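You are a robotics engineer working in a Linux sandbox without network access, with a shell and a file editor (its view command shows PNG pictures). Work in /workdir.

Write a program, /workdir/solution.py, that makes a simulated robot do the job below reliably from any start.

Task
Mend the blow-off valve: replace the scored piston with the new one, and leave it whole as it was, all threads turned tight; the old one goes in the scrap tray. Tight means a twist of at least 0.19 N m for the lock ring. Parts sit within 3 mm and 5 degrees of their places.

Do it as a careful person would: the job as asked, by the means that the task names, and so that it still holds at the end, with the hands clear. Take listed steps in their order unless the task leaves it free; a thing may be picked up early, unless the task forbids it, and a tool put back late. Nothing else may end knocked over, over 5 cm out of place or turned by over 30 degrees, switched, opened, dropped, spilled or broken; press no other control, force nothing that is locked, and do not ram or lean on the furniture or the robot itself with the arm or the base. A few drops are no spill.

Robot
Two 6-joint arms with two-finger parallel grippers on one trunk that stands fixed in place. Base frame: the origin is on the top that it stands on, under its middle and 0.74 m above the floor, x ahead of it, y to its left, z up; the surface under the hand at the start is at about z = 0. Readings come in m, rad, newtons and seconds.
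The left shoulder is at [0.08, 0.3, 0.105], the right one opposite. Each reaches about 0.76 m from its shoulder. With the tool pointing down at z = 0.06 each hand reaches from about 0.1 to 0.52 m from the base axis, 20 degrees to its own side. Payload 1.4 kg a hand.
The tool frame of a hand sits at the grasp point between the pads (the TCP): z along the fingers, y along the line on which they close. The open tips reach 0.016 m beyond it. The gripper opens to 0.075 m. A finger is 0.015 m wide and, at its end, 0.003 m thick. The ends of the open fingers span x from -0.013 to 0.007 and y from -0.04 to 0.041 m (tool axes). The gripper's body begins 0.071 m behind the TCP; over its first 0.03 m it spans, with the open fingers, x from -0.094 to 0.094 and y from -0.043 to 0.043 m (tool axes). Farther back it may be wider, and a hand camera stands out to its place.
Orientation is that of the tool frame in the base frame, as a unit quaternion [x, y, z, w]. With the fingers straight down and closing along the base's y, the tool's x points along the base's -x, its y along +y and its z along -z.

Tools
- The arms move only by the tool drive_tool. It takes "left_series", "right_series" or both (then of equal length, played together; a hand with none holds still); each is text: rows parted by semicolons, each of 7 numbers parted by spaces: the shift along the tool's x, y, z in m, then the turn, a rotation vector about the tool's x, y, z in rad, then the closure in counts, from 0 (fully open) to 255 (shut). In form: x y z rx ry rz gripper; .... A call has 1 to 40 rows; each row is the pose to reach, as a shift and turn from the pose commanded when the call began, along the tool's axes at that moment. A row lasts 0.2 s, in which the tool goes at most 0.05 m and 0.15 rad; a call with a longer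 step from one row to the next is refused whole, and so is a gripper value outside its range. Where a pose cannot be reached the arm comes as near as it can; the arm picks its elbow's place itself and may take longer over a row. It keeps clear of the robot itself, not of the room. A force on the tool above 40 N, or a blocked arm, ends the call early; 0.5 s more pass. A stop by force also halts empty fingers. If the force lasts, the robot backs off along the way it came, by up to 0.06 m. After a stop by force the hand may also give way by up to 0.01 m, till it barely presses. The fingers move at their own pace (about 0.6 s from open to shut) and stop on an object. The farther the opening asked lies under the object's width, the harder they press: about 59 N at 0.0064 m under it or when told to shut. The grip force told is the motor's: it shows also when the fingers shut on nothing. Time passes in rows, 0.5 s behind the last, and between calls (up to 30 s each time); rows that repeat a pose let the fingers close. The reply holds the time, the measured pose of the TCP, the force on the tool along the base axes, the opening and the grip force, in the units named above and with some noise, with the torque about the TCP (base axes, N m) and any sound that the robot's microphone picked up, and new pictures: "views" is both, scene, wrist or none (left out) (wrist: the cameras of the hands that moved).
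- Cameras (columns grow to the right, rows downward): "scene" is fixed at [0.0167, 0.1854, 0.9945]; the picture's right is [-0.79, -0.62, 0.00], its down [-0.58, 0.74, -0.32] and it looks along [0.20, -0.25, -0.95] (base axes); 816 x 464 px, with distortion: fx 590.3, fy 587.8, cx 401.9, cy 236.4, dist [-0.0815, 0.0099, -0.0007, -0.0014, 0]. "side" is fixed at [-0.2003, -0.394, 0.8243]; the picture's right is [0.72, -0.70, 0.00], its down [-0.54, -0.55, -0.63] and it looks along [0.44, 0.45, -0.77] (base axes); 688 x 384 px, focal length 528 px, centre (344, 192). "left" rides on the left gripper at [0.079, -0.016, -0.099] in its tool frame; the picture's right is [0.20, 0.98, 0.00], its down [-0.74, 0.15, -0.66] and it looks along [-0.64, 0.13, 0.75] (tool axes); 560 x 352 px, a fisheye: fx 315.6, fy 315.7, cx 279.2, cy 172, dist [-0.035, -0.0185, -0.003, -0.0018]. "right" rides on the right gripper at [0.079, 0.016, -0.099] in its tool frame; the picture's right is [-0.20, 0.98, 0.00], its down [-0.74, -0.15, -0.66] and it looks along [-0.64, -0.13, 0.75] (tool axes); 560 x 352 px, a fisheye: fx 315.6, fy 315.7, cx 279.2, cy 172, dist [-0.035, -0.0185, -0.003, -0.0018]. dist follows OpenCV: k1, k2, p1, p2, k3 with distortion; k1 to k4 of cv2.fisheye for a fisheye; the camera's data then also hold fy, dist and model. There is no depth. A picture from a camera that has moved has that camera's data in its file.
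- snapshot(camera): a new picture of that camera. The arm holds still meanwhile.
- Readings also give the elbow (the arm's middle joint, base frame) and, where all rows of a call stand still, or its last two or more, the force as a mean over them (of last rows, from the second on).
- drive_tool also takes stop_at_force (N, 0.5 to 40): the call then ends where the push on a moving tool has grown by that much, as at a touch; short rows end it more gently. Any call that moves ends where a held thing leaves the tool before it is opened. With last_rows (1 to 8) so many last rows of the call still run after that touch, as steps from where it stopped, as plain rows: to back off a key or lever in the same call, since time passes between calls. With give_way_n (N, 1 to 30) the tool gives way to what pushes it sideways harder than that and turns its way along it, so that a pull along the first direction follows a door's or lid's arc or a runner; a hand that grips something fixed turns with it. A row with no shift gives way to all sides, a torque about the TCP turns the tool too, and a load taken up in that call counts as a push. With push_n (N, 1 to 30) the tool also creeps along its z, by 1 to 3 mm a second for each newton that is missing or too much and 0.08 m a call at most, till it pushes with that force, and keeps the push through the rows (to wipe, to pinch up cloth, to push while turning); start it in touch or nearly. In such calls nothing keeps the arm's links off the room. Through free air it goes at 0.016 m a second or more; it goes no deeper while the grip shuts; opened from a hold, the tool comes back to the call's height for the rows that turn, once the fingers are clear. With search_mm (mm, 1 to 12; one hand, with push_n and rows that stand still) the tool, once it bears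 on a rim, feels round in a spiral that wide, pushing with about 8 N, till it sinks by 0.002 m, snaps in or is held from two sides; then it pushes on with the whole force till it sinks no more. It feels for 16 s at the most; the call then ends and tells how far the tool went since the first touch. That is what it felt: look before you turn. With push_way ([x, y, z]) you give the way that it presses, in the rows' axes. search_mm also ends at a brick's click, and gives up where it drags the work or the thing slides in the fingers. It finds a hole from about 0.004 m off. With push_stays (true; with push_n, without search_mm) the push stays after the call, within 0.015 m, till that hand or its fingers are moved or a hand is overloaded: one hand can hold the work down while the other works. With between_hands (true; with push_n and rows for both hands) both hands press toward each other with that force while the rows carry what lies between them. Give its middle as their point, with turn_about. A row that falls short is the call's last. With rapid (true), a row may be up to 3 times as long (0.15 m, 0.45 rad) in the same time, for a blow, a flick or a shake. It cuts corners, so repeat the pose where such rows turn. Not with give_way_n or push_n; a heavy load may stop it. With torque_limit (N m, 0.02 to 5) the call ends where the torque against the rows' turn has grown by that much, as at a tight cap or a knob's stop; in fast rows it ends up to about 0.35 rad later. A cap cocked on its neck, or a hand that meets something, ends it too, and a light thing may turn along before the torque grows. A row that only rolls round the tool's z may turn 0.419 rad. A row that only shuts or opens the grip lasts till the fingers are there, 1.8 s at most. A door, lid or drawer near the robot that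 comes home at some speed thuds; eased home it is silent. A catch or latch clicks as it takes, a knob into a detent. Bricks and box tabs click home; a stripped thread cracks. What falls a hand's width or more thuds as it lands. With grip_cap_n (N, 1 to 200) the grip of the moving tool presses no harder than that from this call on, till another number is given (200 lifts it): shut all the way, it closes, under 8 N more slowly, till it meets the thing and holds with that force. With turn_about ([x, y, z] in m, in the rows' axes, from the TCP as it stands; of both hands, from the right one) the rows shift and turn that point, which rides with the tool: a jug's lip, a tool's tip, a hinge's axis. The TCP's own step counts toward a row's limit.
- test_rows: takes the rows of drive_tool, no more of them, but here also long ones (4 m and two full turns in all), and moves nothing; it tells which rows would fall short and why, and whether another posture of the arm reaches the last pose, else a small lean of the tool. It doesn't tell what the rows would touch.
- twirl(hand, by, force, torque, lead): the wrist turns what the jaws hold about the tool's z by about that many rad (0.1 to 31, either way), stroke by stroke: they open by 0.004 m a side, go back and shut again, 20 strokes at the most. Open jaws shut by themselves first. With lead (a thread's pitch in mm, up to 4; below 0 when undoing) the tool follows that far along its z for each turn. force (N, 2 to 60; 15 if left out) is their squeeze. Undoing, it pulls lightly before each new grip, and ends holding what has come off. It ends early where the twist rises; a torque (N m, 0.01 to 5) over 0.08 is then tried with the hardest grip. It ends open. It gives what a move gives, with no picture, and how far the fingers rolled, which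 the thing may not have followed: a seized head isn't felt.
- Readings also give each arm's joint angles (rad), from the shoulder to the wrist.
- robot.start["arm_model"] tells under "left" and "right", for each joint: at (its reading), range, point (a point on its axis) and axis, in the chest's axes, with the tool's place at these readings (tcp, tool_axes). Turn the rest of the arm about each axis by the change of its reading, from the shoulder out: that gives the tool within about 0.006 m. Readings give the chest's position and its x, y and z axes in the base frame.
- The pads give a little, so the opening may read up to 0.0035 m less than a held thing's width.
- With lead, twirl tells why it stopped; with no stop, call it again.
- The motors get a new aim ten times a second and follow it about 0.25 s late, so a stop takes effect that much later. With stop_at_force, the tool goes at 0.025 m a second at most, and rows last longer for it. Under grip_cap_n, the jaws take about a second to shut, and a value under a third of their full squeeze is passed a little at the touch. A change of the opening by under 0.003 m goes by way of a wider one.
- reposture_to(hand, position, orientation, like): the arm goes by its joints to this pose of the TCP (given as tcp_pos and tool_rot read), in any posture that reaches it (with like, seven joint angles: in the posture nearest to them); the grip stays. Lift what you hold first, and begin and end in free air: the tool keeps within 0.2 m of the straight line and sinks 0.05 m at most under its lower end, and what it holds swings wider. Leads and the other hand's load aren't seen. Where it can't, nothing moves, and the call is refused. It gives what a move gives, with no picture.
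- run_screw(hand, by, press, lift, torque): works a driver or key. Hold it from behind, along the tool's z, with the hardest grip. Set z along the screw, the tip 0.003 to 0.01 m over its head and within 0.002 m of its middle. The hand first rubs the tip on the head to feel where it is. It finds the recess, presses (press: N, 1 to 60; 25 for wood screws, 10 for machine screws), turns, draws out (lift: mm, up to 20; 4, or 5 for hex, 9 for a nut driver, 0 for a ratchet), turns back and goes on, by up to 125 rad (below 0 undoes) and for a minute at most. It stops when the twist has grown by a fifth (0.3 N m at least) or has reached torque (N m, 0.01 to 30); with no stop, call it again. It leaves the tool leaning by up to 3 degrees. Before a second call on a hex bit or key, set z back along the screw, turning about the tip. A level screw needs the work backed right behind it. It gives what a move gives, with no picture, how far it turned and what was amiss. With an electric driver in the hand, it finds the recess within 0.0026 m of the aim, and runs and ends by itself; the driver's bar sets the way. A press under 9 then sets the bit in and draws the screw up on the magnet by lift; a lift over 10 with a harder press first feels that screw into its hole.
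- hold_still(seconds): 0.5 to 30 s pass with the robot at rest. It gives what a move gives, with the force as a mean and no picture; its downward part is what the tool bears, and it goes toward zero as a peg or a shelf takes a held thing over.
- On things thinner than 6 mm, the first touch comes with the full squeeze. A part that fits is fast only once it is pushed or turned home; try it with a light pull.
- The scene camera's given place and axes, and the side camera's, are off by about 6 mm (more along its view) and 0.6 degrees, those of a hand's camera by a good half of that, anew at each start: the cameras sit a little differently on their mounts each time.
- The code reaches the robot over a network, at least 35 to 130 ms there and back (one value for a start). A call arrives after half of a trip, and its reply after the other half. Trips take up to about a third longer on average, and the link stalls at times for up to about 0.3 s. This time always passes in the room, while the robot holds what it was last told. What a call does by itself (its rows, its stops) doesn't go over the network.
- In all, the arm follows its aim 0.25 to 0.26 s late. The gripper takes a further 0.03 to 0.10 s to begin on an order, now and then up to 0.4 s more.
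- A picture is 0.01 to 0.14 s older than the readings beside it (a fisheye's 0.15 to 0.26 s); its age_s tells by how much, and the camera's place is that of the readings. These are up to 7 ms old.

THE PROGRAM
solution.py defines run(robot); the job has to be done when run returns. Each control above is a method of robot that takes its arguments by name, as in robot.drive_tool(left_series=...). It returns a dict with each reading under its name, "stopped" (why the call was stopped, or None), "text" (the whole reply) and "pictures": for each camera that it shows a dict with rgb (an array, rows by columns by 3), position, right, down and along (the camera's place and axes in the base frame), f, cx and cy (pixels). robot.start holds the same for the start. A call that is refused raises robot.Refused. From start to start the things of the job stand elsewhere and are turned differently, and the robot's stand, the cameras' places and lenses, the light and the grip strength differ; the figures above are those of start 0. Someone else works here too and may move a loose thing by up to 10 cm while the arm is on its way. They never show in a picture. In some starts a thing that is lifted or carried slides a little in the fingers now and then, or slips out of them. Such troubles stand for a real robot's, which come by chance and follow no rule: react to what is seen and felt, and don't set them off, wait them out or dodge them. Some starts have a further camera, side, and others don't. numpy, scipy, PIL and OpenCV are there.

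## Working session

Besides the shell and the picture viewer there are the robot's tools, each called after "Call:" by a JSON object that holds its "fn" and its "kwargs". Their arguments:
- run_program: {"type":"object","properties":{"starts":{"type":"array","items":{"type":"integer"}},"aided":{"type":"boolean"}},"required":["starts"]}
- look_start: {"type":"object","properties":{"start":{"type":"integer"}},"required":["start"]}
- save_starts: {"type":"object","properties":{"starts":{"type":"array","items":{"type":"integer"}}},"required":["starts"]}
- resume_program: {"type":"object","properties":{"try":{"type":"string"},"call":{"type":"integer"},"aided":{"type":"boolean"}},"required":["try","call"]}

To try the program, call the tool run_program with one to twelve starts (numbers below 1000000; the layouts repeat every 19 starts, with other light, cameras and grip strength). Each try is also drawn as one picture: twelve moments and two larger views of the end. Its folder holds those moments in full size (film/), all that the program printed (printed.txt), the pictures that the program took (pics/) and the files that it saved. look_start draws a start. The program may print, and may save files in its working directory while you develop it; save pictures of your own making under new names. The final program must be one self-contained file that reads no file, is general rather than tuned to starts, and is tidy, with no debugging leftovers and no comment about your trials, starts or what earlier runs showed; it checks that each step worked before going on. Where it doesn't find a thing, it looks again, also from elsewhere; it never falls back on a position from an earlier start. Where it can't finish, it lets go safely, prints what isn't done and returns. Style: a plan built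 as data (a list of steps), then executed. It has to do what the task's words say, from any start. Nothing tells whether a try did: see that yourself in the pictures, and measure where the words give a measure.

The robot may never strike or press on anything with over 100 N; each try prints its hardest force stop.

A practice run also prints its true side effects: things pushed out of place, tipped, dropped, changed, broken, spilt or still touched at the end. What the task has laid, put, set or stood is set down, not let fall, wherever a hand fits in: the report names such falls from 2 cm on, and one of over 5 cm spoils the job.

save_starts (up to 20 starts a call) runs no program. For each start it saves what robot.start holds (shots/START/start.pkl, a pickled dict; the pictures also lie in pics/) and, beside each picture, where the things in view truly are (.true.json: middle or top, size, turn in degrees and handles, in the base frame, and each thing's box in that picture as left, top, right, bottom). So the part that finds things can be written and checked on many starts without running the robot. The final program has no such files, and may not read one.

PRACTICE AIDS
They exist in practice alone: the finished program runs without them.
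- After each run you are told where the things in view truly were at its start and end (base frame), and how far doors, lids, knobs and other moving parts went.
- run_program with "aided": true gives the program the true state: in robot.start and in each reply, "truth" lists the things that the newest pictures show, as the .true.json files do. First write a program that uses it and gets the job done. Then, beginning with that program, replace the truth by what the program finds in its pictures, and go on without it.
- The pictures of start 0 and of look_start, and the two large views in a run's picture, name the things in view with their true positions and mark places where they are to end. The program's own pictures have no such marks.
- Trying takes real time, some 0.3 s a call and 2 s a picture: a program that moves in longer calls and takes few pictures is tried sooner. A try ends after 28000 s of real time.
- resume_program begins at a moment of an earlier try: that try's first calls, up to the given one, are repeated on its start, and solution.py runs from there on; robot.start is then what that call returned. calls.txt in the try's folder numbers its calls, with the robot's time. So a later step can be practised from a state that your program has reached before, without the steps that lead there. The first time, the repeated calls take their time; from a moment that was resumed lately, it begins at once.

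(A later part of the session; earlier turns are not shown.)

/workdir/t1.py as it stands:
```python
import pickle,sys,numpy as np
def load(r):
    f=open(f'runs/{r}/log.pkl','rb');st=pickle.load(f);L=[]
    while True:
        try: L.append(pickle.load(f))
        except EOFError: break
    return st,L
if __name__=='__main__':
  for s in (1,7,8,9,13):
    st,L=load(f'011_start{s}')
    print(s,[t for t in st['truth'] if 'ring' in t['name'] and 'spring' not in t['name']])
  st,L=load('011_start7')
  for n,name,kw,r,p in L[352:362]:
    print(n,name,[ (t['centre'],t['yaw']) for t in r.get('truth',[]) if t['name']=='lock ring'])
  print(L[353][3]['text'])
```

```bash
cd /workdir && cat src/c_spot.py src/e_room.py
```

```text
# ---------------------------------------------------------------- finding things by colour and outline

MAT = np.array([0.37, 0.50, 0.39], np.float32)


def tints(view):
    """Masks by colour, once the light has been evened out on the green mat."""
    image = cv2.GaussianBlur(view.rgb.astype(np.float32) / 255, (0, 0), 0.9)
    hue, sat, value = cv2.split(cv2.cvtColor(image, cv2.COLOR_RGB2HSV))
    green = (abs(hue - 125) < 50) & (sat > 0.13) & (sat < 0.6) & (value > 0.2)
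    if green.mean() > 0.02:
        hue, sat, value = cv2.split(cv2.cvtColor(image * MAT / np.median(image[green], 0), cv2.COLOR_RGB2HSV))
    masks = {"mat": (abs(hue - 128) < 35) & (sat > 0.15) & (sat < 0.5) & (value > 0.2),
             "red": (abs(hue - 180) > 162) & (sat > 0.5) & (value > 0.13),
             "yellow": (abs(hue - 47) < 24) & (sat > 0.5) & (value > 0.13),
             "grey": (sat < 0.15) & (value > 0.3),
             "white": (sat < 0.25) & (value > 0.68)}
    masks["dark"] = (value < 0.27) & ~masks["mat"] & ~masks["red"] & ~(masks["yellow"] & (value > 0.2))
    masks["metal"] = ~(masks["mat"] | masks["red"] | masks["yellow"])
    return {name: mask & ~view.hidden for name, mask in masks.items()}


def disc(radius):
    return cv2.getStructuringElement(cv2.MORPH_ELLIPSE, (2 * int(radius) + 1,) * 2)


def patches(view, mask, level, close, thin):
    """The mask as seen from above on a level, with gaps closed and thin things dropped: the
    outline of each patch (m), largest first."""
    cell, corner = 0.002, np.array([-0.1, -0.65])
    x, y = np.meshgrid(np.arange(450) * cell + corner[0], np.arange(650) * cell + corner[1])
    uv = view.project(np.dstack([x, y, 0 * x + level])).astype(np.float32)
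    plan = cv2.remap(mask.astype(np.uint8), uv[..., 0], uv[..., 1], cv2.INTER_NEAREST)
    plan = cv2.morphologyEx(plan, cv2.MORPH_CLOSE, disc(close / cell))
    plan = cv2.morphologyEx(plan, cv2.MORPH_OPEN, np.ones((int(thin / cell) + 1,) * 2, np.uint8))
    outlines = sorted(cv2.findContours(plan, cv2.RETR_EXTERNAL, cv2.CHAIN_APPROX_NONE)[0], key=cv2.contourArea)
    return [(outline[:, 0] * cell + corner).astype(np.float32) for outline in outlines[::-1]]


def oblong(outline):
    """The rectangle round an outline: its pose, with x along the long side, and its two sides."""
    (x, y), sides, angle = cv2.minAreaRect(outline)
    return pose([x, y, 0], turn((angle + 90 * (sides[1] > sides[0])) * DEG * UP)), max(sides), min(sides)


def find_valve(view):
    fits = []
    for outline in patches(view, tints(view)["metal"], 0.01, 0.006, 0.05):
        T, length, breadth = oblong(outline)
        if 0.1 < length < 0.2 and 0.075 < breadth < 0.16 and T[0, 3] > 0.11:
            fits += [fit_shape(view, WHOLE, T @ pose(R=turn(yaw * UP)), [0.02, 0.02, 1e-4, 1e-4, 1e-4, 0.1],
                               reach=12, blurs=(1.5, 1, 0.7, 0.6))
                     for yaw in np.arange(-2, 3) * 0.12 + np.pi / 2]
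    return max([(None, 0.5), *fits], key=lambda fit: fit[1])[0]


def find_tray(view):
    for outline in patches(view, tints(view)["red"], 0.028, 0.006, 0.04):
        T, length, breadth = oblong(outline)
        if 0.115 < length < 0.165 and 0.085 < breadth < 0.135:
            return fit_shape(view, TRAY, T, [0.01, 0.01, 1e-4, 1e-4, 1e-4, 0.05], blurs=(2.5, 1.5, 1))[0]
    return None


def find_leaflet(view):
    """The ends of the leaflet's lower edge."""
    for outline in patches(view, tints(view)["white"], 0, 0.008, 0.006):
        if cv2.contourArea(outline) > 0.015 and 0.22 < outline[:, 0].min() < 0.6:
            corners = cv2.approxPolyDP(cv2.convexHull(outline), 0.01, True)[:, 0]
            sides = [(a, b) for a, b in zip(corners, np.roll(corners, -1, 0)) if abs(a[1] - b[1]) > 0.2 and a[0] + b[0] < 1.3]
            if sides:
                return sorted(min(sides, key=lambda side: side[0][0] + side[1][0]), key=lambda end: end[1])
    return None


def silhouette(view, part, T):
    mask = np.zeros(view.hidden.shape, np.uint8)
    a = np.arange(16) * np.pi / 8
    circles = [view.project(carry(T, np.c_[r * np.cos(a), r * np.sin(a), 0 * a + z])) for r, z in part.outline]
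    for pair in zip(circles, circles[1:]):
        cv2.fillConvexPoly(mask, cv2.convexHull(np.round(16 * np.vstack(pair)).astype(np.int32)), 1, shift=4)
    return mask


def coloured(view, mask, part, T):
    """The share of the part's outline that has its colour, and the share of a seam round it."""
    inside = silhouette(view, part, T)
    seam = cv2.dilate(inside, disc(5)) > cv2.dilate(inside, disc(2))
    inside, seam = (inside > 0) & ~view.hidden, seam & ~view.hidden
    return mask[inside].sum() / max(inside.sum(), 30), mask[seam].sum() / max(seam.sum(), 30)


ON_TABLE = np.array([0.01, 0.01, 0.002, 0.015, 0.015, 0.2])


def fit_resting(view, part, guess, others):
    """A part's pose, the share of its edges that are borne out, and a merit that also counts how many they are."""
    size = min(view.focal[0] * part.radius / norm(guess[:3, 3] - view.eye), 150)
    T, support, _ = max((fit_shape(view, part.shape, guess, ON_TABLE, others, reach=reach,
                                   turns=np.linspace(-0.2, 0.2, 5) if quarters(guess) == 1 else (0,),
                                   blurs=(2.5, 1.5, 0.9, 0.7) if view.fisheye else (1.8, 1.2, 0.7))
                         for reach in (0, int(0.7 * size) + 2)), key=lambda fit: fit[1])
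    return T, support, (support - 0.45) * len(visible_edges(view, part.shape, T, others)[0])


def guesses(view, part, pixel):
    """The ways in which a part may rest on the table with its middle at a pixel."""
    for tilt in part.tilts:
        for yaw in np.arange(12 if np.sin(tilt) > 0.5 else 1) * np.pi / 6:
            T = part.resting(np.zeros(3), yaw, tilt)
            middle = carry(T, part.height * (0.8 if part is DOME and not tilt else 0.45) * UP)
            yield shifted(T, view.on_level(pixel, middle[2]) - middle)


def find_part(view, part, allowed, others=(), best=None, record=0.0):
    """The pose of a part that rests on the table, whichever way up, at a point that is `allowed`.
    A pose `best` stands unless its merit `record` is beaten."""
    mask = tints(view)[part.tint]
    spots = cv2.morphologyEx(mask.astype(np.uint8), cv2.MORPH_OPEN, np.ones((3, 3), np.uint8))
    _, _, stats, middles = cv2.connectedComponentsWithStats(cv2.morphologyEx(spots, cv2.MORPH_CLOSE, disc(3 * view.fisheye)))
    for area, middle in zip(stats[1:, 4], middles[1:]):
        for T in guesses(view, part, middle) if view.rays(middle)[2] < -0.3 else ():
            if allowed(part.foot(T)) and 0.12 < area / (silhouette(view, part, T).sum() + 1) < 1.8:
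                T, support, merit = fit_resting(view, part, T, others)
                share, seam = coloured(view, mask, part, T)
                if merit > record and support > (0.6 if quarters(T) and not view.fisheye else 0.5) and share > part.fill and seam < 0.5:
                    best, record = T, merit
    return best


def find_again(view, part, guess, others, doubt=0.0):
    """The pose of a part that should rest about as guessed, or None. If no more than the share `doubt`
    of its edges bear the guess out, it is also sought afresh."""
    T, support, merit = fit_resting(view, part, part.settled(guess), others)
    if support < (0.48 if coloured(view, tints(view)[part.tint], part, T)[0] > max(part.fill, 0.5) else 0.62):
        T, merit = None, 0.0
    if T is None or support <= doubt:
        T = find_part(view, part, lambda p: norm((p - part.foot(guess))[:2]) < 0.035, others, T, merit)
    return T


def find_hold(view, part, expected, others):
    """Where a part sits in the fingers, in the hand's frame. It may have slid down or swung."""
    T, support, _ = fit_shape(view, part.shape, expected, [0.0012, 0.001, 0.003, 0.01, 0.03, 1e-3], others)
    if support < 0.68:
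        gripped = expected @ pose(norm(expected[:3, 3]) * UP)
        fits = [fit_shape(view, part.shape, gripped @ pose(-z * UP, turn([0, swing, 0])), [0.003, 0.001, 0.004, 0.01, 0.1, 1e-3], others)
                for z in np.arange(part.grip - 0.004, part.height + 0.018, 0.004) for swing in (0, 0.2, -0.2)]
        slid, better, _ = max(fits, key=lambda fit: fit[1])
        if better > support + 0.1:
            return slid, better
    return T, support


# ---------------------------------------------------------------- what stands where

class Block:
    """An obstacle: a box whose upright edges are rounded outward by `radius`."""

    def __init__(self, T, half, radius=0.0):
        self.inverse, self.half, self.radius = inv(T), np.array(half), radius

    def distance(self, points):
        q = abs(carry(self.inverse, points)) - self.half
        across = norm(np.maximum(q[..., :2], 0), axis=-1) + np.minimum(q[..., :2].max(-1), 0) - self.radius
        return np.hypot(np.maximum(across, 0), np.maximum(q[..., 2], 0)) + np.minimum(np.maximum(across, q[..., 2]), 0)


def post(point, radius, height):
    return Block(pose([point[0], point[1], 0]), (0, 0, height), radius)


class Bench:
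    """Where things were last seen."""

    LEAFLET_LEAN, LEAFLET_HEIGHT = 27 * DEG, 0.3

    def __init__(self, bases):
        self.bases = bases
        self.valve = self.tray = self.leaflet = None
        self.stack = [OLD_PISTON, SPRING, SEAT, DOME, RING]
        self.loose = {}
        self.strayed = {}       # the parts that had to be sought, with the places that they were missed at

    @property
    def axis(self):
        return self.valve[:3, 3]

    @property
    def top(self):
        return max([0.062] + [part.home + part.height for part in self.stack])

    def spot(self, view, part, guess, close=False):
        """Notes where a loose part rests. One that has strayed may have landed any way up."""
        doubt = 0.0 if close else 1.0 if part in self.strayed else 0.72
        T = find_again(view, part, guess, self.bodies(but=part), doubt)
        if T is None:
            self.strayed.setdefault(part, []).extend([] if close else [part.foot(guess)])
            raise Mishap(f"the {part.name} is not where it should be")
        self.loose[part] = T
        return T

    def on_valve(self, part, lift=0.0):
        return shifted(self.valve, (part.home + lift) * UP)

    def bodies(self, but=None):
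        return ([(part.shape, self.on_valve(part)) for part in self.stack if part is not but]
                + [(part.shape, T) for part, T in self.loose.items() if part is not but])

    def fixtures(self, but=()):
        blocks = [post((0, 0), 0.055, 0.08), post((0, 0), 0.04, 0.6)] + [post(base, 0.045, 0.15) for base in self.bases]
        if self.valve is not None:
            blocks.append(Block(self.valve, (0.05, 0.065, 0.016)))
            if "valve" not in but:
                blocks += [post(self.axis, 0.029, self.top), Block(self.valve, (0.053, 0.017, 0.05))]
        if self.tray is not None and "tray" not in but:
            blocks.append(Block(self.tray, (0.066, 0.051, 0.03)))
        if self.leaflet is not None:
            a, b = self.leaflet
            R = turn(np.arctan2(a[0] - b[0], b[1] - a[1]) * UP) @ turn([0, self.LEAFLET_LEAN, 0])
            face = pose(np.r_[(a + b) / 2, 0], R) @ pose([0.1, 0, 0])
            blocks.append(Block(face, (0.1, norm(a - b) / 2, self.LEAFLET_HEIGHT)))
        return blocks

    def obstacles(self, but=()):
        return (self.fixtures(but) + [Block(pose(base), (0.04, 0.105, 0.012)) for base in self.bases]
                + [Block(T @ pose(part.height / 2 * UP), (0, 0, part.height / 2), part.radius)
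                   for part, T in self.loose.items() if part not in but])

    def may_rest(self, part, point):
        """Whether a part is to be sought at a point: where the hands work, nothing known stands
        and it has not been sought in vain twice already."""
        return (point[0] > 0.03 and min(norm(point - base) for base in self.bases) < 0.56
                and all(block.distance(point) > 0 for block in self.fixtures(["tray"] * (part is OLD_PISTON)))
                and all(norm((point - other.foot(T))[:2]) > 0.022 for other, T in self.loose.items())
                and sum(norm((point - miss)[:2]) < 0.02 for miss in self.strayed.get(part, [])) < 2)

    def in_tray(self, part):
        return part in self.loose and Block(self.tray, (0.055, 0.04, 0.03)).distance(part.foot(self.loose[part])) < 0

    def clearance(self, points, but=()):
        return min(block.distance(points).min() for block in self.obstacles(but))
```

```bash
cd /workdir && cat src/d_hand.py; cat src/dev.py; cat exp.py; cat mk.sh; ls runs
```

```text
# ---------------------------------------------------------------- one arm with its hand

OPEN = 0.075
BENT_ELBOW = 0.46
BALL = np.array([np.cos(b) * heading(a) + np.sin(b) * UP for a in np.arange(8) * np.pi / 4 for b in (-1.2, -0.6, 0, 0.6)])
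# Outlines of the finger next to the camera and of the other one: x, outward from the pad, z (mm).
FINGERS = np.array([
    [[5.3, 24.8, -51.0], [5.45, 7.66, -10.2], [5.4, 2.7, 17.66], [4.84, 0, 16.74], [-11.45, 0, 11.25], [-31.67, 0, -26.58]],
    [[5.88, 24.41, -51.22], [6.17, 7.1, -10.61], [6.3, 2.2, 16.12], [5.26, 0, 16.4], [-6.63, 0, 15.95], [-33.95, 0, -20.16]],
])


class Chain:
    """Forward and inverse kinematics from the robot's arm model."""

    def __init__(self, model, chest):
        used = norm(model["axis"], axis=1) > 0.5
        self.used = used
        self.rest = np.array(model["at"])[used]
        self.low, self.high = np.array(model["range"])[used].T
        self.low[2] = BENT_ELBOW
        self.points = carry(chest, np.array(model["point"])[used])
        self.axes = np.array(model["axis"])[used] @ chest[:3, :3].T
        self.axes /= norm(self.axes, axis=1, keepdims=True)
        self.tool = chest @ pose(model["tcp"], Rotation.from_matrix(np.array(model["tool_axes"]).T).as_matrix())

    def forward(self, q):
        """The tool's pose and its Jacobian."""
        T, axes, points = np.eye(4), [], []
        for angle, axis, point in zip(q - self.rest, self.axes, self.points):
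            axes.append(T[:3, :3] @ axis)
            points.append(carry(T, point))
            R = turn(angle * axis)
            T = T @ pose(point - R @ point, R)
        T = T @ self.tool
        return T, np.c_[np.cross(axes, T[:3, 3] - np.array(points)), axes].T

    def inverse(self, target):
        """Joint angles for a pose, their limits ignored; None where it is out of reach."""
        q = self.rest.copy()
        offset = target[:2, 3] - self.points[0, :2]
        bearing = np.arctan2(offset[1], offset[0])
        q[0] = bearing * self.axes[0, 2]
        q[5] = wrap(yaw_of(target) - bearing) * self.axes[5, 2]
        for _ in range(40):
            T, J = self.forward(q)
            miss = gap(target, T)
            if norm(miss) < 1e-5:
                return q
            step = np.linalg.solve(J.T @ J + 1e-5 * np.eye(6), J.T @ miss)
            q = q + step * min(1, 0.4 / abs(step).max())
        return None


class Hand:
    """Moves in true poses. What the motors read is corrected by joint offsets and a shift,
    both learnt from the camera's fixes on the valve, and by what the last fix left over."""

    OFFSET_SPREAD = np.r_[np.array([2, 0.4, 0.4, 3.5, 2.5, 2.5]) * DEG, 0.025, 0.025, 0.015]
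    JIGGLE = np.array([1, 1, -1, 1, 1, -1]) * 0.001
    MOST_SAG = np.array([0.003, 0.003, 0.006, 0.01, 0.01, 0.01])
    FIX_SPREAD = np.r_[np.array([0.7, 0.7, 0.7]) * MM, np.array([0.2, 0.2, 0.25]) * DEG]

    def __init__(self, link, name):
        self.link, self.name = link, name
        self.side = 1 if name == "left" else -1
        state = link.state
        chest = pose(state["chest position"], np.array(state["chest axes"]).T)
        self.chain = Chain(state["arm_model"][name], chest)
        self.base = self.chain.points[0] * [1, 1, 0]
        self.mount = inv(self.read()) @ View(state["pictures"][name]).T
        self.closure, self.aim, self.sag = 0, self.read(), np.zeros(6)
        self.offsets, self.leftover = np.zeros(9), np.zeros(6)
        self.information = np.diag(self.OFFSET_SPREAD ** -2)
        self.evidence = np.zeros(9)
        self._learn(self.read(), np.array([0.012, 0.012, 0.006, 1, 1, 1]))

    # ---- readings

    def reading(self, key):
        return self.link.state[f"{self.name}_{key}"]

    @property
    def width(self):
        return self.reading("width")

    @property
    def empty(self):
        return self.closure < 255 or self.width < 0.003

    @property
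    def joints(self):
        return np.array(self.reading("joint angles"))[self.chain.used]

    def read(self):
        return pose(self.reading("tcp_pos"), Rotation.from_quat(self.reading("tool_rot")).as_matrix())

    def _modelled(self):
        q = self.joints
        bend = self.chain.forward(q + self.offsets[:6])[0] @ inv(self.chain.forward(q)[0])
        return shifted(bend @ self.read(), self.offsets[6:])

    @property
    def T(self):
        """Where the tool truly is, as far as is known."""
        return nudge(self._modelled(), self.leftover)

    def _learn(self, true, spread):
        H = np.c_[self.chain.forward(self.joints + self.offsets[:6])[1], np.eye(6)[:, :3]]
        seen = gap(true, self._modelled()) + H @ self.offsets
        self.information += H.T / spread ** 2 @ H
        self.evidence += H.T / spread ** 2 @ seen
        self.offsets = np.linalg.solve(self.information, self.evidence)

    def fix(self, true, spread=0.0):
        self._learn(true, np.hypot(self.FIX_SPREAD, spread))
        self.leftover = gap(true, self._modelled())

    def joints_for(self, target):
        q = self.chain.inverse(shifted(nudge(target, -self.leftover), -self.offsets[6:]))
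        return None if q is None else q - self.offsets[:6]

    def slack(self, q):
        """How far (rad) each joint may still go, both as it reads and as it truly stands."""
        if q is None:
            return np.full(6, -0.1)
        both = np.array([q, q + self.offsets[:6]])
        return np.minimum(both - self.chain.low, self.chain.high - both).min(0) - 0.04

    def radius(self, T):
        return norm(T[:2, 3] - self.base[:2])

    def bearing(self, point):
        return np.arctan2(point[1] - self.base[1], point[0] - self.base[0])

    def hull(self, poses, opening):
        """Points on the outside of the hand at some poses, and of the motor that stands out from its wrist."""
        half = opening / MM / 2
        fingers = [[x, side * y, z] for z, back, thick in ((16, -8, 3), (0, -20, 6), (-20, -35, 12), (-40, -60, 21), (-65, -94, 28))
                   for x in np.linspace(6, back, 4) for y in (half, half + thick) for side in (1, -1)]
        body = [[x, y, z] for x in (6, -44, -94) for y in (-45, 0, 45) for z in (-71, -100)]
        wrist = [[r * np.cos(a) - 44, r * np.sin(a), z] for r, z in ((35, -140), (70, -200), (70, -240)) for a in np.arange(8) * np.pi / 4]
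        camera = [[x, y * self.side, z] for x in (60, 97) for y in (-34, -16, 3) for z in (-85, -120)]
        points = [carry(T, np.array(fingers + body + wrist + camera) * MM) for T in poses]
        for T in poses:
            joint = carry(T, [-0.044, 0, -0.16])
            outward = np.cross(np.cross(heading(self.bearing(joint)), UP), T[:3, 2])
            points.append(joint + 0.07 * outward / norm(outward) + 0.035 * BALL)
        return np.vstack(points)

    # ---- camera

    def _finger(self, which, outline):
        sign = (1 - 2 * which) * -self.side
        outline = np.array(outline) * MM
        return outline * [1, sign, 1] + [0, sign * self.width / 2, 0]

    def find_mount(self):
        """Finds where the camera sits on the hand from the outlines of the open fingers."""
        view = self.link.picture(self.name).placed(self.mount)
        edges = [line(a, b, count, 0.12) for which in (0, 1)
                 for points in [self._finger(which, FINGERS[which])]
                 for a, b, count in zip(points, points[1:], (14, 8, 2, 4, 20))]
        P, D = np.vstack([e[0] for e in edges]), np.vstack([e[1] for e in edges])
        start = search_edges(view, P, D, 24, zooms=(0.94, 0.97, 1, 1.03, 1.06))
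        start = pose(carry(start, P.mean(0)) - P.mean(0))
        T, support, _ = fit_edges(view, lambda T: (carry(T, P), D @ T[:3, :3].T), start, np.eye(4),
                                  [0.004] * 3 + [0.2 * DEG] * 3, blurs=(5, 3, 2, 1.2, 0.7, 0.5))
        if support > 0.6:
            self.mount = inv(T) @ self.mount
        return support > 0.6

    def look(self):
        view = self.link.picture(self.name).placed(self.mount)
        covered = np.zeros(view.hidden.shape, np.uint8)
        for which, finger in enumerate(FINGERS):
            for inner in [*finger[4:], [-58, 0, -70]], [[6, 0, -70]]:
                points = self._finger(which, [[6, 28, -75], [6, 27, -56], *finger[:4], *inner, [6, 0, -85]])
                border = np.vstack([line(a, b, 5, 0)[0] for a, b in zip(points, np.roll(points, -1, 0))])
                cv2.fillPoly(covered, [np.round(view.project(border)).astype(np.int32)], 1)
        covered[int(view.project([0.03, 0, -0.062])[1]):] = 1
        view.hidden = cv2.dilate(covered, np.ones((7, 7), np.uint8)) > 0
        return view.placed(self.T @ self.mount)

    # ---- motion

    def _series(self, poses):
        rows = [" ".join(f"{x:.5f}" for x in gap(T, np.eye(4))) + f" {self.closure}" for T in poses]
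        return {f"{self.name}_series": ";".join(rows)}

    def reaches(self, target):
        """Whether the robot lets the hand go to a pose, a little nearer its base and up, without meeting itself."""
        if min(self.radius(target), self.radius(target @ pose(-0.2 * UP))) > 0.18:
            return True
        bearing = self.bearing(target[:3, 3])
        way = [downward(self.base + 0.22 * heading(a) + 0.12 * UP, a) for a in np.linspace(self.bearing(self.aim[:3, 3]), bearing, 4)]
        way += [shifted(target, out * heading(bearing) + z * UP) for out, z in ((0.07, 0), (-0.008, 0), (-0.008, 0.03))]
        return "fall short" not in self.link.call("test_rows", **self._series([inv(self.aim) @ self._as_read(T) for T in way]))["text"]

    def rows(self, poses, **options):
        """Plays poses given relative to the present command."""
        reply = self.link.call("drive_tool", **self._series(poses), **options)
        stop = reply["stopped"] or "out of reach" in reply["text"] and f"the {self.name} hand fell short"
        self.aim = self.read() if stop else self.aim @ poses[-1]
        if stop:
            raise Mishap(stop)
        if self.closure == 255 and self.empty:
            raise Mishap("the fingers have shut on nothing")

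    def _as_read(self, target):
        """The pose to command for a true one. Where wrist or elbow go no farther, the hand goes
        lower if it is close to the arm's base; else its tips swing outward."""
        outward = np.cross(heading(self.bearing(target[:3, 3])), UP)
        relief = np.r_[0, 0, -0.25, 0, 0, 0] if self.radius(target) < 0.16 else np.r_[0, 0, 0, outward]
        for _ in range(25):
            q = self.joints_for(target)
            lack = -self.slack(q)[2:4].min()
            if lack <= 0:
                return nudge(self.chain.forward(q)[0], self.sag)
            target = nudge(target, min(lack + 0.003, 0.05) * relief)
        raise Mishap(f"the {self.name} hand cannot reach {np.round(target[:3, 3], 2)}")

    def follow(self, targets, step=0.025, jiggle=False):
        """Commands a line through true poses, on from the last command. A jiggle at its end
        shakes the joints out of their friction, so that they land where they are told."""
        path = [self.aim]
        for target in targets:
            start, way = path[-1], gap(self._as_read(target), path[-1])
            count = int(max(1, np.ceil(norm(way[:3]) / step), np.ceil(norm(way[3:]) / 0.14)))
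            path += [nudge(start, way * (i + 1) / count) for i in range(count)]
        end = path[-1]
        if jiggle:
            q = self.chain.inverse(end)
            path += [self.chain.forward(q + swing * self.JIGGLE)[0] for swing in (16, -12, 8, -4)]
        path = path[1:] + [end]
        for first in range(0, len(path), 40):
            self.rows([inv(self.aim) @ T for T in path[first:first + 40]])

    def settle(self, *targets, within=1.5 * MM, **options):
        """Lands on the last target, in free air. What the arm sags under its command is made up for."""
        for _ in range(3):
            self.follow(targets, jiggle=True, **options)
            targets, miss = targets[-1:], gap(targets[-1], self.T)
            self.sag = np.clip(0.2 * self.sag + 0.8 * gap(self.aim, self.read()), -self.MOST_SAG, self.MOST_SAG)
            if norm(miss[:2]) < within and abs(miss[2]) < 1.5 * within:
                return True
        return False

    def jaws(self, width, **options):
        self.closure = int(np.clip(round(255 * (1 - width / OPEN)), 0, 255))
        self.rows([np.eye(4)], **options)


class Link:
    """The robot, with its newest readings."""

    def __init__(self, robot):
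        self.robot, self.state = robot, dict(robot.start)

    def call(self, name, **arguments):
        try:
            reply = getattr(self.robot, name)(**arguments)
        except self.robot.Refused as refusal:
            raise Mishap(str(refusal))
        self.state.update({key: value for key, value in reply.items() if key != "pictures"})
        return reply

    def picture(self, camera):
        return View(self.call("snapshot", camera=camera)["pictures"][camera])


import pickle as _pk, sys as _sys, os as _os, time as _time, traceback as _tb, types as _types
np.set_printoptions(precision=1,suppress=True,linewidth=250)
_out=open('out.txt','w',buffering=1)
_J=[None];_t0=_time.time()
_print=print
def say(*a): _print(*a,file=_out)
def print(*a): _print(*a);say('!!',*a)
_NAMES={'lock ring':'lock ring','dome':'valve dome','spring seat':'spring seat','spring':'piston spring','scored piston':'scored piston','new piston':'new piston'}
class Rec:
    "logs every call"
    def __init__(s,robot): s._r=robot; s.start=robot.start; s.Refused=robot.Refused; s.n=0; s.f=open('log.pkl','wb'); _pk.dump({k:v for k,v in robot.start.items() if k!='pictures'},s.f)
    def __getattr__(s,name):
        def f(**kw):
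            s.n+=1
            r=getattr(s._r,name)(**kw); _pk.dump((s.n,name,kw,{k:v for k,v in r.items() if k!='pictures'},{c:{k:v for k,v in p.items() if k!='rgb'} for c,p in r.get('pictures',{}).items()}),s.f); s.f.flush()
            if r.get('stopped'): say('   #',s.n,name,'STOP',r['stopped'][:110 if 'as much as was asked' not in r['stopped'] else 60])
            x=[l for l in r['text'].split('\n') if not l.startswith(('left','right','chest','time_s','taken','stopped')) or 'out of reach' in l]
            if x and name!='test_rows': say('   #',s.n,name,'TEXT',x)
            return r
        return f
def _v0():
    b=_J[0].bench
    return np.zeros(3) if b.valve is None else b.valve[:3,3]
def show(h,tag=''):
    T=h.T;p=T[:3,3]-_v0();j=_J[0]
    say('#%d'%h.link.robot.n,tag,'t%.0f'%h.link.state['time_s'],h.name[0],p*1000,'tilt',T[:2,2]/DEG,'roll %.0f'%(wrap(yaw_of(T)-h.bearing(T[:3,3]))/DEG),'F',h.reading('wrist_force'),'Tz',h.reading('ft_torque')[2],'w %.1f'%(h.width*1000),h.reading('finger_force'),*(('part',((T@j.hold)[:3,3]-_v0())*1e3) if j.held else ()))
def _reg(): _sys.modules.setdefault(__name__,_types.ModuleType(__name__)).__dict__.update({k:v for k,v in globals().items() if isinstance(v,type)})
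_PARTS={k:v for k,v in globals().items() if isinstance(v,Part)}
class _P(_pk.Pickler):
    def persistent_id(s,o): return next((k for k,v in _PARTS.items() if v is o),None)
class _U(_pk.Unpickler):
    def persistent_load(s,k): return _PARTS[k]
def keep(job,step,tag=''):
    link=job.link;r=link.robot;link.robot=None;st=link.state;link.state={k:(v if k!='pictures' else dict.fromkeys(v)) for k,v in st.items()}
    _reg();_P(open('state_%d.pkl'%r.n,'wb')).dump((job,step));link.robot=r;link.state=st;say('kept',r.n,tag)
def restore(robot,run,n):
    _reg();job,step=_U(open(f'/workdir/runs/{run}/state_{n}.pkl','rb')).load();job.link.robot=Rec(robot);job.link.robot.n=n;_J[0]=job
    for h in job.hands:
        if not hasattr(h,'sag'): h.sag=np.zeros(6);h.chain.low[2]=BENT_ELBOW
    if not hasattr(job.bench,'strayed'): job.bench.strayed={}
    return job,step
def truth(L,name=None):
    d={t['name']:t for t in L.state.get('truth',[]) if 'centre' in t and not any(n in t['name'] for n in ('leaf','tub','aero'))}
    return d.get(_NAMES.get(name,name)) if name else d
def tr(L,*names):
    say('      truth',' | '.join('%s %s y%.0f t%.0f'%(k,(np.array(t['centre'])*1e3).round().astype(int),t['yaw'],t['tilt']) for k,t in truth(L).items() if not names or k in [_NAMES.get(n,n) for n in names]))
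def dump_view(view,link,tag,**more):
    d=dict(view.__dict__);d.pop('image');d.update(more);d['truth']=truth(link);_os.makedirs('views',exist_ok=True);_pk.dump(d,open('views/%04d_%s.pkl'%(link.robot.n,tag),'wb'))
K6=np.array([1e3,1e3,1e3,57.3,57.3,57.3])
def _wrap(owner,name,after=None,before=None):
    f=getattr(owner,name) if owner else globals()[name]
    def g(*a,**k):
        if before: before(*a,**k)
        r=f(*a,**k)
        if after: after(r,*a,**k)
        return r
    if owner: setattr(owner,name,g)
    else: globals()[name]=g
_last={}
def _fit(r,view,shape,expected,*a,**k):
    _last['fit']=r
    if not _last.get('quiet') and (view.fisheye or shape is not WHOLE) and not (len(a) and len(a[0]) and abs(a[0][4]-0.1)<1e-9 and a[0][0]==0.003):
        nm='valve' if shape is BODY or shape is WHOLE else next((p.name for p in _PARTS.values() if p.shape is shape),'?')
        say('      fit',nm,'%.2f'%r[1],gap(r[0],expected)*K6,'at',r[0][:3,3]*1e3 if nm!='valve' else '')
_wrap(None,'fit_shape',_fit)
_wrap(None,'coloured',lambda r,v,m,p,*a,**k:_last.get('quiet') or say('      colour',p.name,'%.2f %.2f'%r))
_wrap(None,'fit_resting',lambda r,v,p,*a,**k:_last.get('quiet') and r[1]>0.55 and say('         try %.2f merit %.0f tilt %.0f way %.0f'%(r[1],r[2],tilt_of(r[0])/DEG,top_way(r[0])/DEG)))
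_wrap(None,'find_part',lambda *a,**k:_last.update(quiet=0),lambda *a,**k:_last.update(quiet=1))
for _n in 'find_part','find_again': _wrap(None,_n,lambda r,v,p,*a,**k:(say('      found',p.name,None if r is None else (p.foot(r)*1e3,'tilt %.0f way %.0f'%(tilt_of(r)/DEG,top_way(r)/DEG))),tr(_J[0].link,p.name)))
_wrap(Job,'lift_of',lambda r,j,p,v:(say('      lift_of',p.name,r),tr(j.link,p.name)))
_wrap(Job,'check_hold',lambda r,j,v:say('      hold',j.hold[:3,3]*1e3,'lean %.1f'%(j.lean/DEG)))
def _look(r,h):
    j=_J[0];dump_view(r,h.link,h.name[0]+'_'+(j.held.name.replace(' ','') if j.held else ''),mount=h.mount,V=j.bench.valve,hold=j.hold if j.held else None,held=j.held.name if j.held else None,stack=[p.name for p in j.bench.stack],width=h.width,loose={p.name:T for p,T in j.bench.loose.items()})
    if j.held: tr(h.link,j.held.name)
_wrap(Hand,'look',_look)
_wrap(Link,'picture',lambda r,L,camera:dump_view(r,L,camera) if camera in('scene','side') else None)
_wrap(Hand,'rows',lambda r,h,poses,**k:show(h,'%d%s'%(len(poses),' '+str(k) if k else '')))
_wrap(Hand,'find_mount',lambda r,h:say('mount',r,h.mount[:3,3]*1e3))
_wrap(Job,'stance',lambda r,j,h,pt,*a,**k:say('      stance',h.name[0],pt*1e3,'r %.0f score %.2f roll %.1f lean %.2f'%(norm(pt[:2]-h.base[:2])*1e3,r.score,wrap(r.yaw-h.bearing(pt)),r.lean)))
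for _n in ('train','take_off','lower_in','set_down','pick_up','park','touch_down','release','grip','recover','locate','tighten','free_hand'):
    if hasattr(Job,_n): _wrap(Job,_n,before=lambda j,*a,_n=_n,**k:say('--',_n,*[x.name for x in a if isinstance(x,(Part,Hand))]))
def play(job,first=0,last=99):
    for i,(name,*args) in list(enumerate(PLAN))[first:last]:
        keep(job,i);say('==',i,name,*[a.name for a in args],'real %.0f cpu %.0f'%(_time.time()-_t0,_time.process_time()))
        carry_out(job,name,*args)
    keep(job,min(last,len(PLAN)));say('== end real %.0f cpu %.0f'%(_time.time()-_t0,_time.process_time()))
def fresh(robot):
    _J[0]=Job(Rec(robot));return _J[0]
def guarded(f):
    def run(robot):
        try: f(robot)
        except Exception: say(_tb.format_exc());print(_tb.format_exc()[-100:])
    return run
@guarded
def run(robot):
    play(fresh(robot))
cat src/[a-z]_*.py src/dev.py ${1:-exp.py} > solution.py
002_start0
003_start14
003_start6
004_start6
005_start0
006_start0
007_start0
008_start0
009_start0
010_start0
010_start11
010_start16
010_start5
011_start0
011_start1
011_start10
011_start13
011_start3
011_start7
011_start8
011_start9
012_start7
013_start10
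013_start11
013_start12
013_start14
013_start15
013_start16
013_start17
013_start18
013_start2
013_start3
013_start4
013_start6
014_start10
015_start10
016_start14
016_start15
016_start16
016_start17
016_start19
016_start20
016_start22
016_start24
016_start25
016_start29
016_start30
016_start37
017_start20
018_start21
018_start23
018_start26
018_start27
018_start28
018_start31
018_start32
018_start34
018_start38
018_start39
018_start41
018_start56
019_start31
020_start31
021_start57
021_start58
021_start59
021_start60
021_start61
021_start62
021_start63
021_start64
021_start65
021_start66
021_start67
021_start68
```

```bash
cd /workdir && ls runs/021_start57 && cat runs/021_start57/printed.txt; cat tl.py; python3 tl.py '021_*' | cut -c1-260 | head -60; grep -n "truth" runs/021_start57/out.txt | grep "lock ring" | cut -c1-160
```

```text
calls.txt
film
film.png
log.pkl
out.txt
pics
printed.txt
solution.py
state_0.pkl
state_110.pkl
state_130.pkl
state_148.pkl
state_167.pkl
state_215.pkl
state_241.pkl
state_264.pkl
state_298.pkl
state_451.pkl
state_453.pkl
state_6.pkl
state_92.pkl
views
screw_on (lock ring): the lock ring is not where it should be
"tighten trace: true ring yaw and z, Tz"
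import sys,glob,numpy as np
from t1 import load
for a in sys.argv[1:]:
  for d in sorted(glob.glob('runs/'+a)):
    txt=open(d+'/out.txt').read()
    if '-- tighten' not in txt: continue
    import re
    n0=int(re.search(r'-- tighten.*?\n#(\d+)',txt,re.S)[1])
    st,L=load(d[5:]);seq=[];ring=None
    for n,name,kw,r,p in L:
        for t in r.get('truth',[]):
            if t['name']=='lock ring' and 'centre' in t: ring=t
        if n>=n0 and name=='drive_tool':
            h='left' if 'left_series' in kw else 'right'
            seq.append((r[h+'_ft_torque'][2],ring['yaw'] if ring else 0,ring['centre'][2] if ring else 0,r[h+'_finger_force']>10))
    last=max(i for i,s in enumerate(seq) if s[3])
    y0=[t for t in st['truth'] if t['name']=='lock ring'][0] if 'truth' in st else {'yaw':0,'centre':[0,0,0]}
    print(d[5:],'start yaw',y0['yaw'],'z',y0['centre'][2],'|',' '.join('%.2f%s(%.0f)'%(s[0],'' if s[3] else 'o',s[1]) for s in seq[last-13:last+3]),'z',seq[-1][2])
021_start57 start yaw -90.0 z 0.062 | -0.09o(32) -0.07o(32) 0.02(32) 0.07(18) 0.10(2) 0.10(-14) 0.09(-31) 0.08(-47) 0.11(-63) 0.18(-78) 0.35(-93) 0.52(-96) 0.52(-96) 0.75(-96) 0.07o(-96) -0.03o(-96) z 0.062
021_start58 start yaw -90.0 z 0.062 | -0.01o(-7) -0.01(-7) 0.12(-21) 0.14(-37) 0.13(-53) 0.15(-69) 0.11(-85) 0.17(-102) 0.23(-117) 0.29(-120) 0.30(-124) 0.50(-127) 0.37(-131) 0.65(-134) 0.05o(-134) 0.00o(-134) z 0.062
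021_start59 start yaw -90.0 z 0.062 | -0.01o(-7) 0.02o(-7) -0.05(-7) 0.08(-22) 0.09(-37) 0.11(-53) 0.08(-69) 0.12(-85) 0.09(-101) 0.31(-116) 0.35(-119) 0.38(-122) 0.46(-126) 0.60(-128) 0.06o(-128) 0.01o(-128) z 0.062
021_start60 start yaw -90.0 z 0.062 | 0.01o(-9) 0.06(-9) 0.09(-23) 0.05(-39) 0.12(-56) 0.13(-72) 0.08(-88) 0.08(-104) 0.25(-119) 0.25(-123) 0.38(-126) 0.38(-130) 0.36(-134) 0.63(-135) 0.10o(-135) 0.01o(-135) z 0.062
021_start61 start yaw -90.0 z 0.062 | -0.05o(-11) -0.10o(-11) 0.05(-11) 0.12(-26) 0.05(-41) 0.09(-58) 0.17(-73) 0.08(-90) 0.07(-106) 0.29(-119) 0.36(-123) 0.38(-126) 0.35(-130) 0.64(-132) 0.11o(-132) -0.03o(-132) z 0.062
021_start62 start yaw -90.0 z 0.062 | -0.05o(-12) -0.04o(-12) 0.03(-12) 0.07(-27) 0.11(-44) 0.10(-60) 0.10(-76) 0.11(-92) 0.11(-109) 0.33(-123) 0.38(-127) 0.38(-131) 0.35(-134) 0.81(-135) 0.06o(-135) -0.01o(-135) z 0.062
021_start63 start yaw -90.0 z 0.062 | 0.03o(-18) 0.02o(-18) 0.06(-18) 0.04(-33) 0.13(-49) 0.06(-65) 0.07(-81) 0.09(-97) 0.16(-113) 0.29(-126) 0.28(-130) 0.37(-133) 0.39(-137) 0.69(-138) 0.07o(-138) -0.03o(-138) z 0.062
021_start64 start yaw -90.0 z 0.062 | -0.04o(-11) -0.01o(-11) 0.05(-11) 0.10(-26) 0.05(-42) 0.13(-57) 0.05(-73) 0.09(-90) 0.09(-105) 0.31(-120) 0.36(-124) 0.34(-128) 0.46(-131) 0.81(-131) 0.09o(-131) 0.00o(-131) z 0.062
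021_start65 start yaw -90.0 z 0.062 | 0.06(-5) 0.05(-21) 0.05(-36) 0.07(-52) 0.08(-68) 0.08(-84) 0.10(-100) 0.26(-115) 0.24(-118) 0.32(-120) 0.38(-124) 0.37(-128) 0.39(-132) 0.72(-132) 0.12o(-132) -0.02o(-132) z 0.062
021_start66 start yaw -90.0 z 0.062 | 0.04o(-7) 0.07(-7) 0.06(-21) 0.09(-37) 0.00(-53) 0.08(-69) 0.00(-86) 0.10(-102) 0.35(-116) 0.30(-119) 0.44(-122) 0.41(-126) 0.40(-129) 0.82(-129) 0.10o(-129) -0.01o(-129) z 0.062
021_start67 start yaw -90.0 z 0.062 | -0.09o(-21) 0.00o(-21) 0.08(-21) 0.06(-35) 0.06(-51) 0.06(-67) 0.07(-83) 0.08(-99) 0.16(-115) 0.32(-130) 0.40(-132) 0.39(-136) 0.48(-139) 0.87(-139) 0.10o(-139) -0.03o(-139) z 0.062
021_start68 start yaw -90.0 z 0.062 | 0.10(-15) 0.10(-31) 0.11(-47) 0.11(-63) 0.10(-79) 0.09(-95) 0.25(-110) 0.20(-113) 0.27(-117) 0.30(-120) 0.36(-124) 0.36(-125) 0.35(-128) 0.63(-131) 0.09o(-131) -0.02o(-131) z 0.062
35:      truth lock ring [215 -20  62] y-90 t0
112:      truth lock ring [215 -21  76] y-48 t1
117:      truth lock ring [216 -18 141] y-48 t1
128:      truth lock ring [ 357 -293   52] y172 t2
143:      truth lock ring [ 357 -293   10] y172 t0
672:      truth lock ring [ 357 -293   10] y172 t0
679:      truth lock ring [ 314 -263   10] y178 t0
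681:      truth lock ring [ 314 -263   10] y178 t0
693:      truth lock ring [ 314 -263   10] y178 t0
710:      truth lock ring [ 314 -263   10] y178 t0
712:      truth lock ring [ 314 -263   10] y178 t0
721:      truth lock ring [ 314 -263   10] y178 t0
727:      truth lock ring [ 314 -263   10] y178 t0
730:      truth lock ring [ 314 -264   10] y178 t0
736:      truth lock ring [215 -21 143] y-95 t2
742:      truth lock ring [216 -22 134] y-95 t0
747:      truth lock ring [216 -21 106] y-95 t0
756:      truth lock ring [215 -20  67] y-95 t0
768:      truth lock ring [215 -20  67] y-95 t0
775:      truth lock ring [215 -20  67] y-95 t0
908:      truth lock ring [215 -20  62] y-96 t0
```

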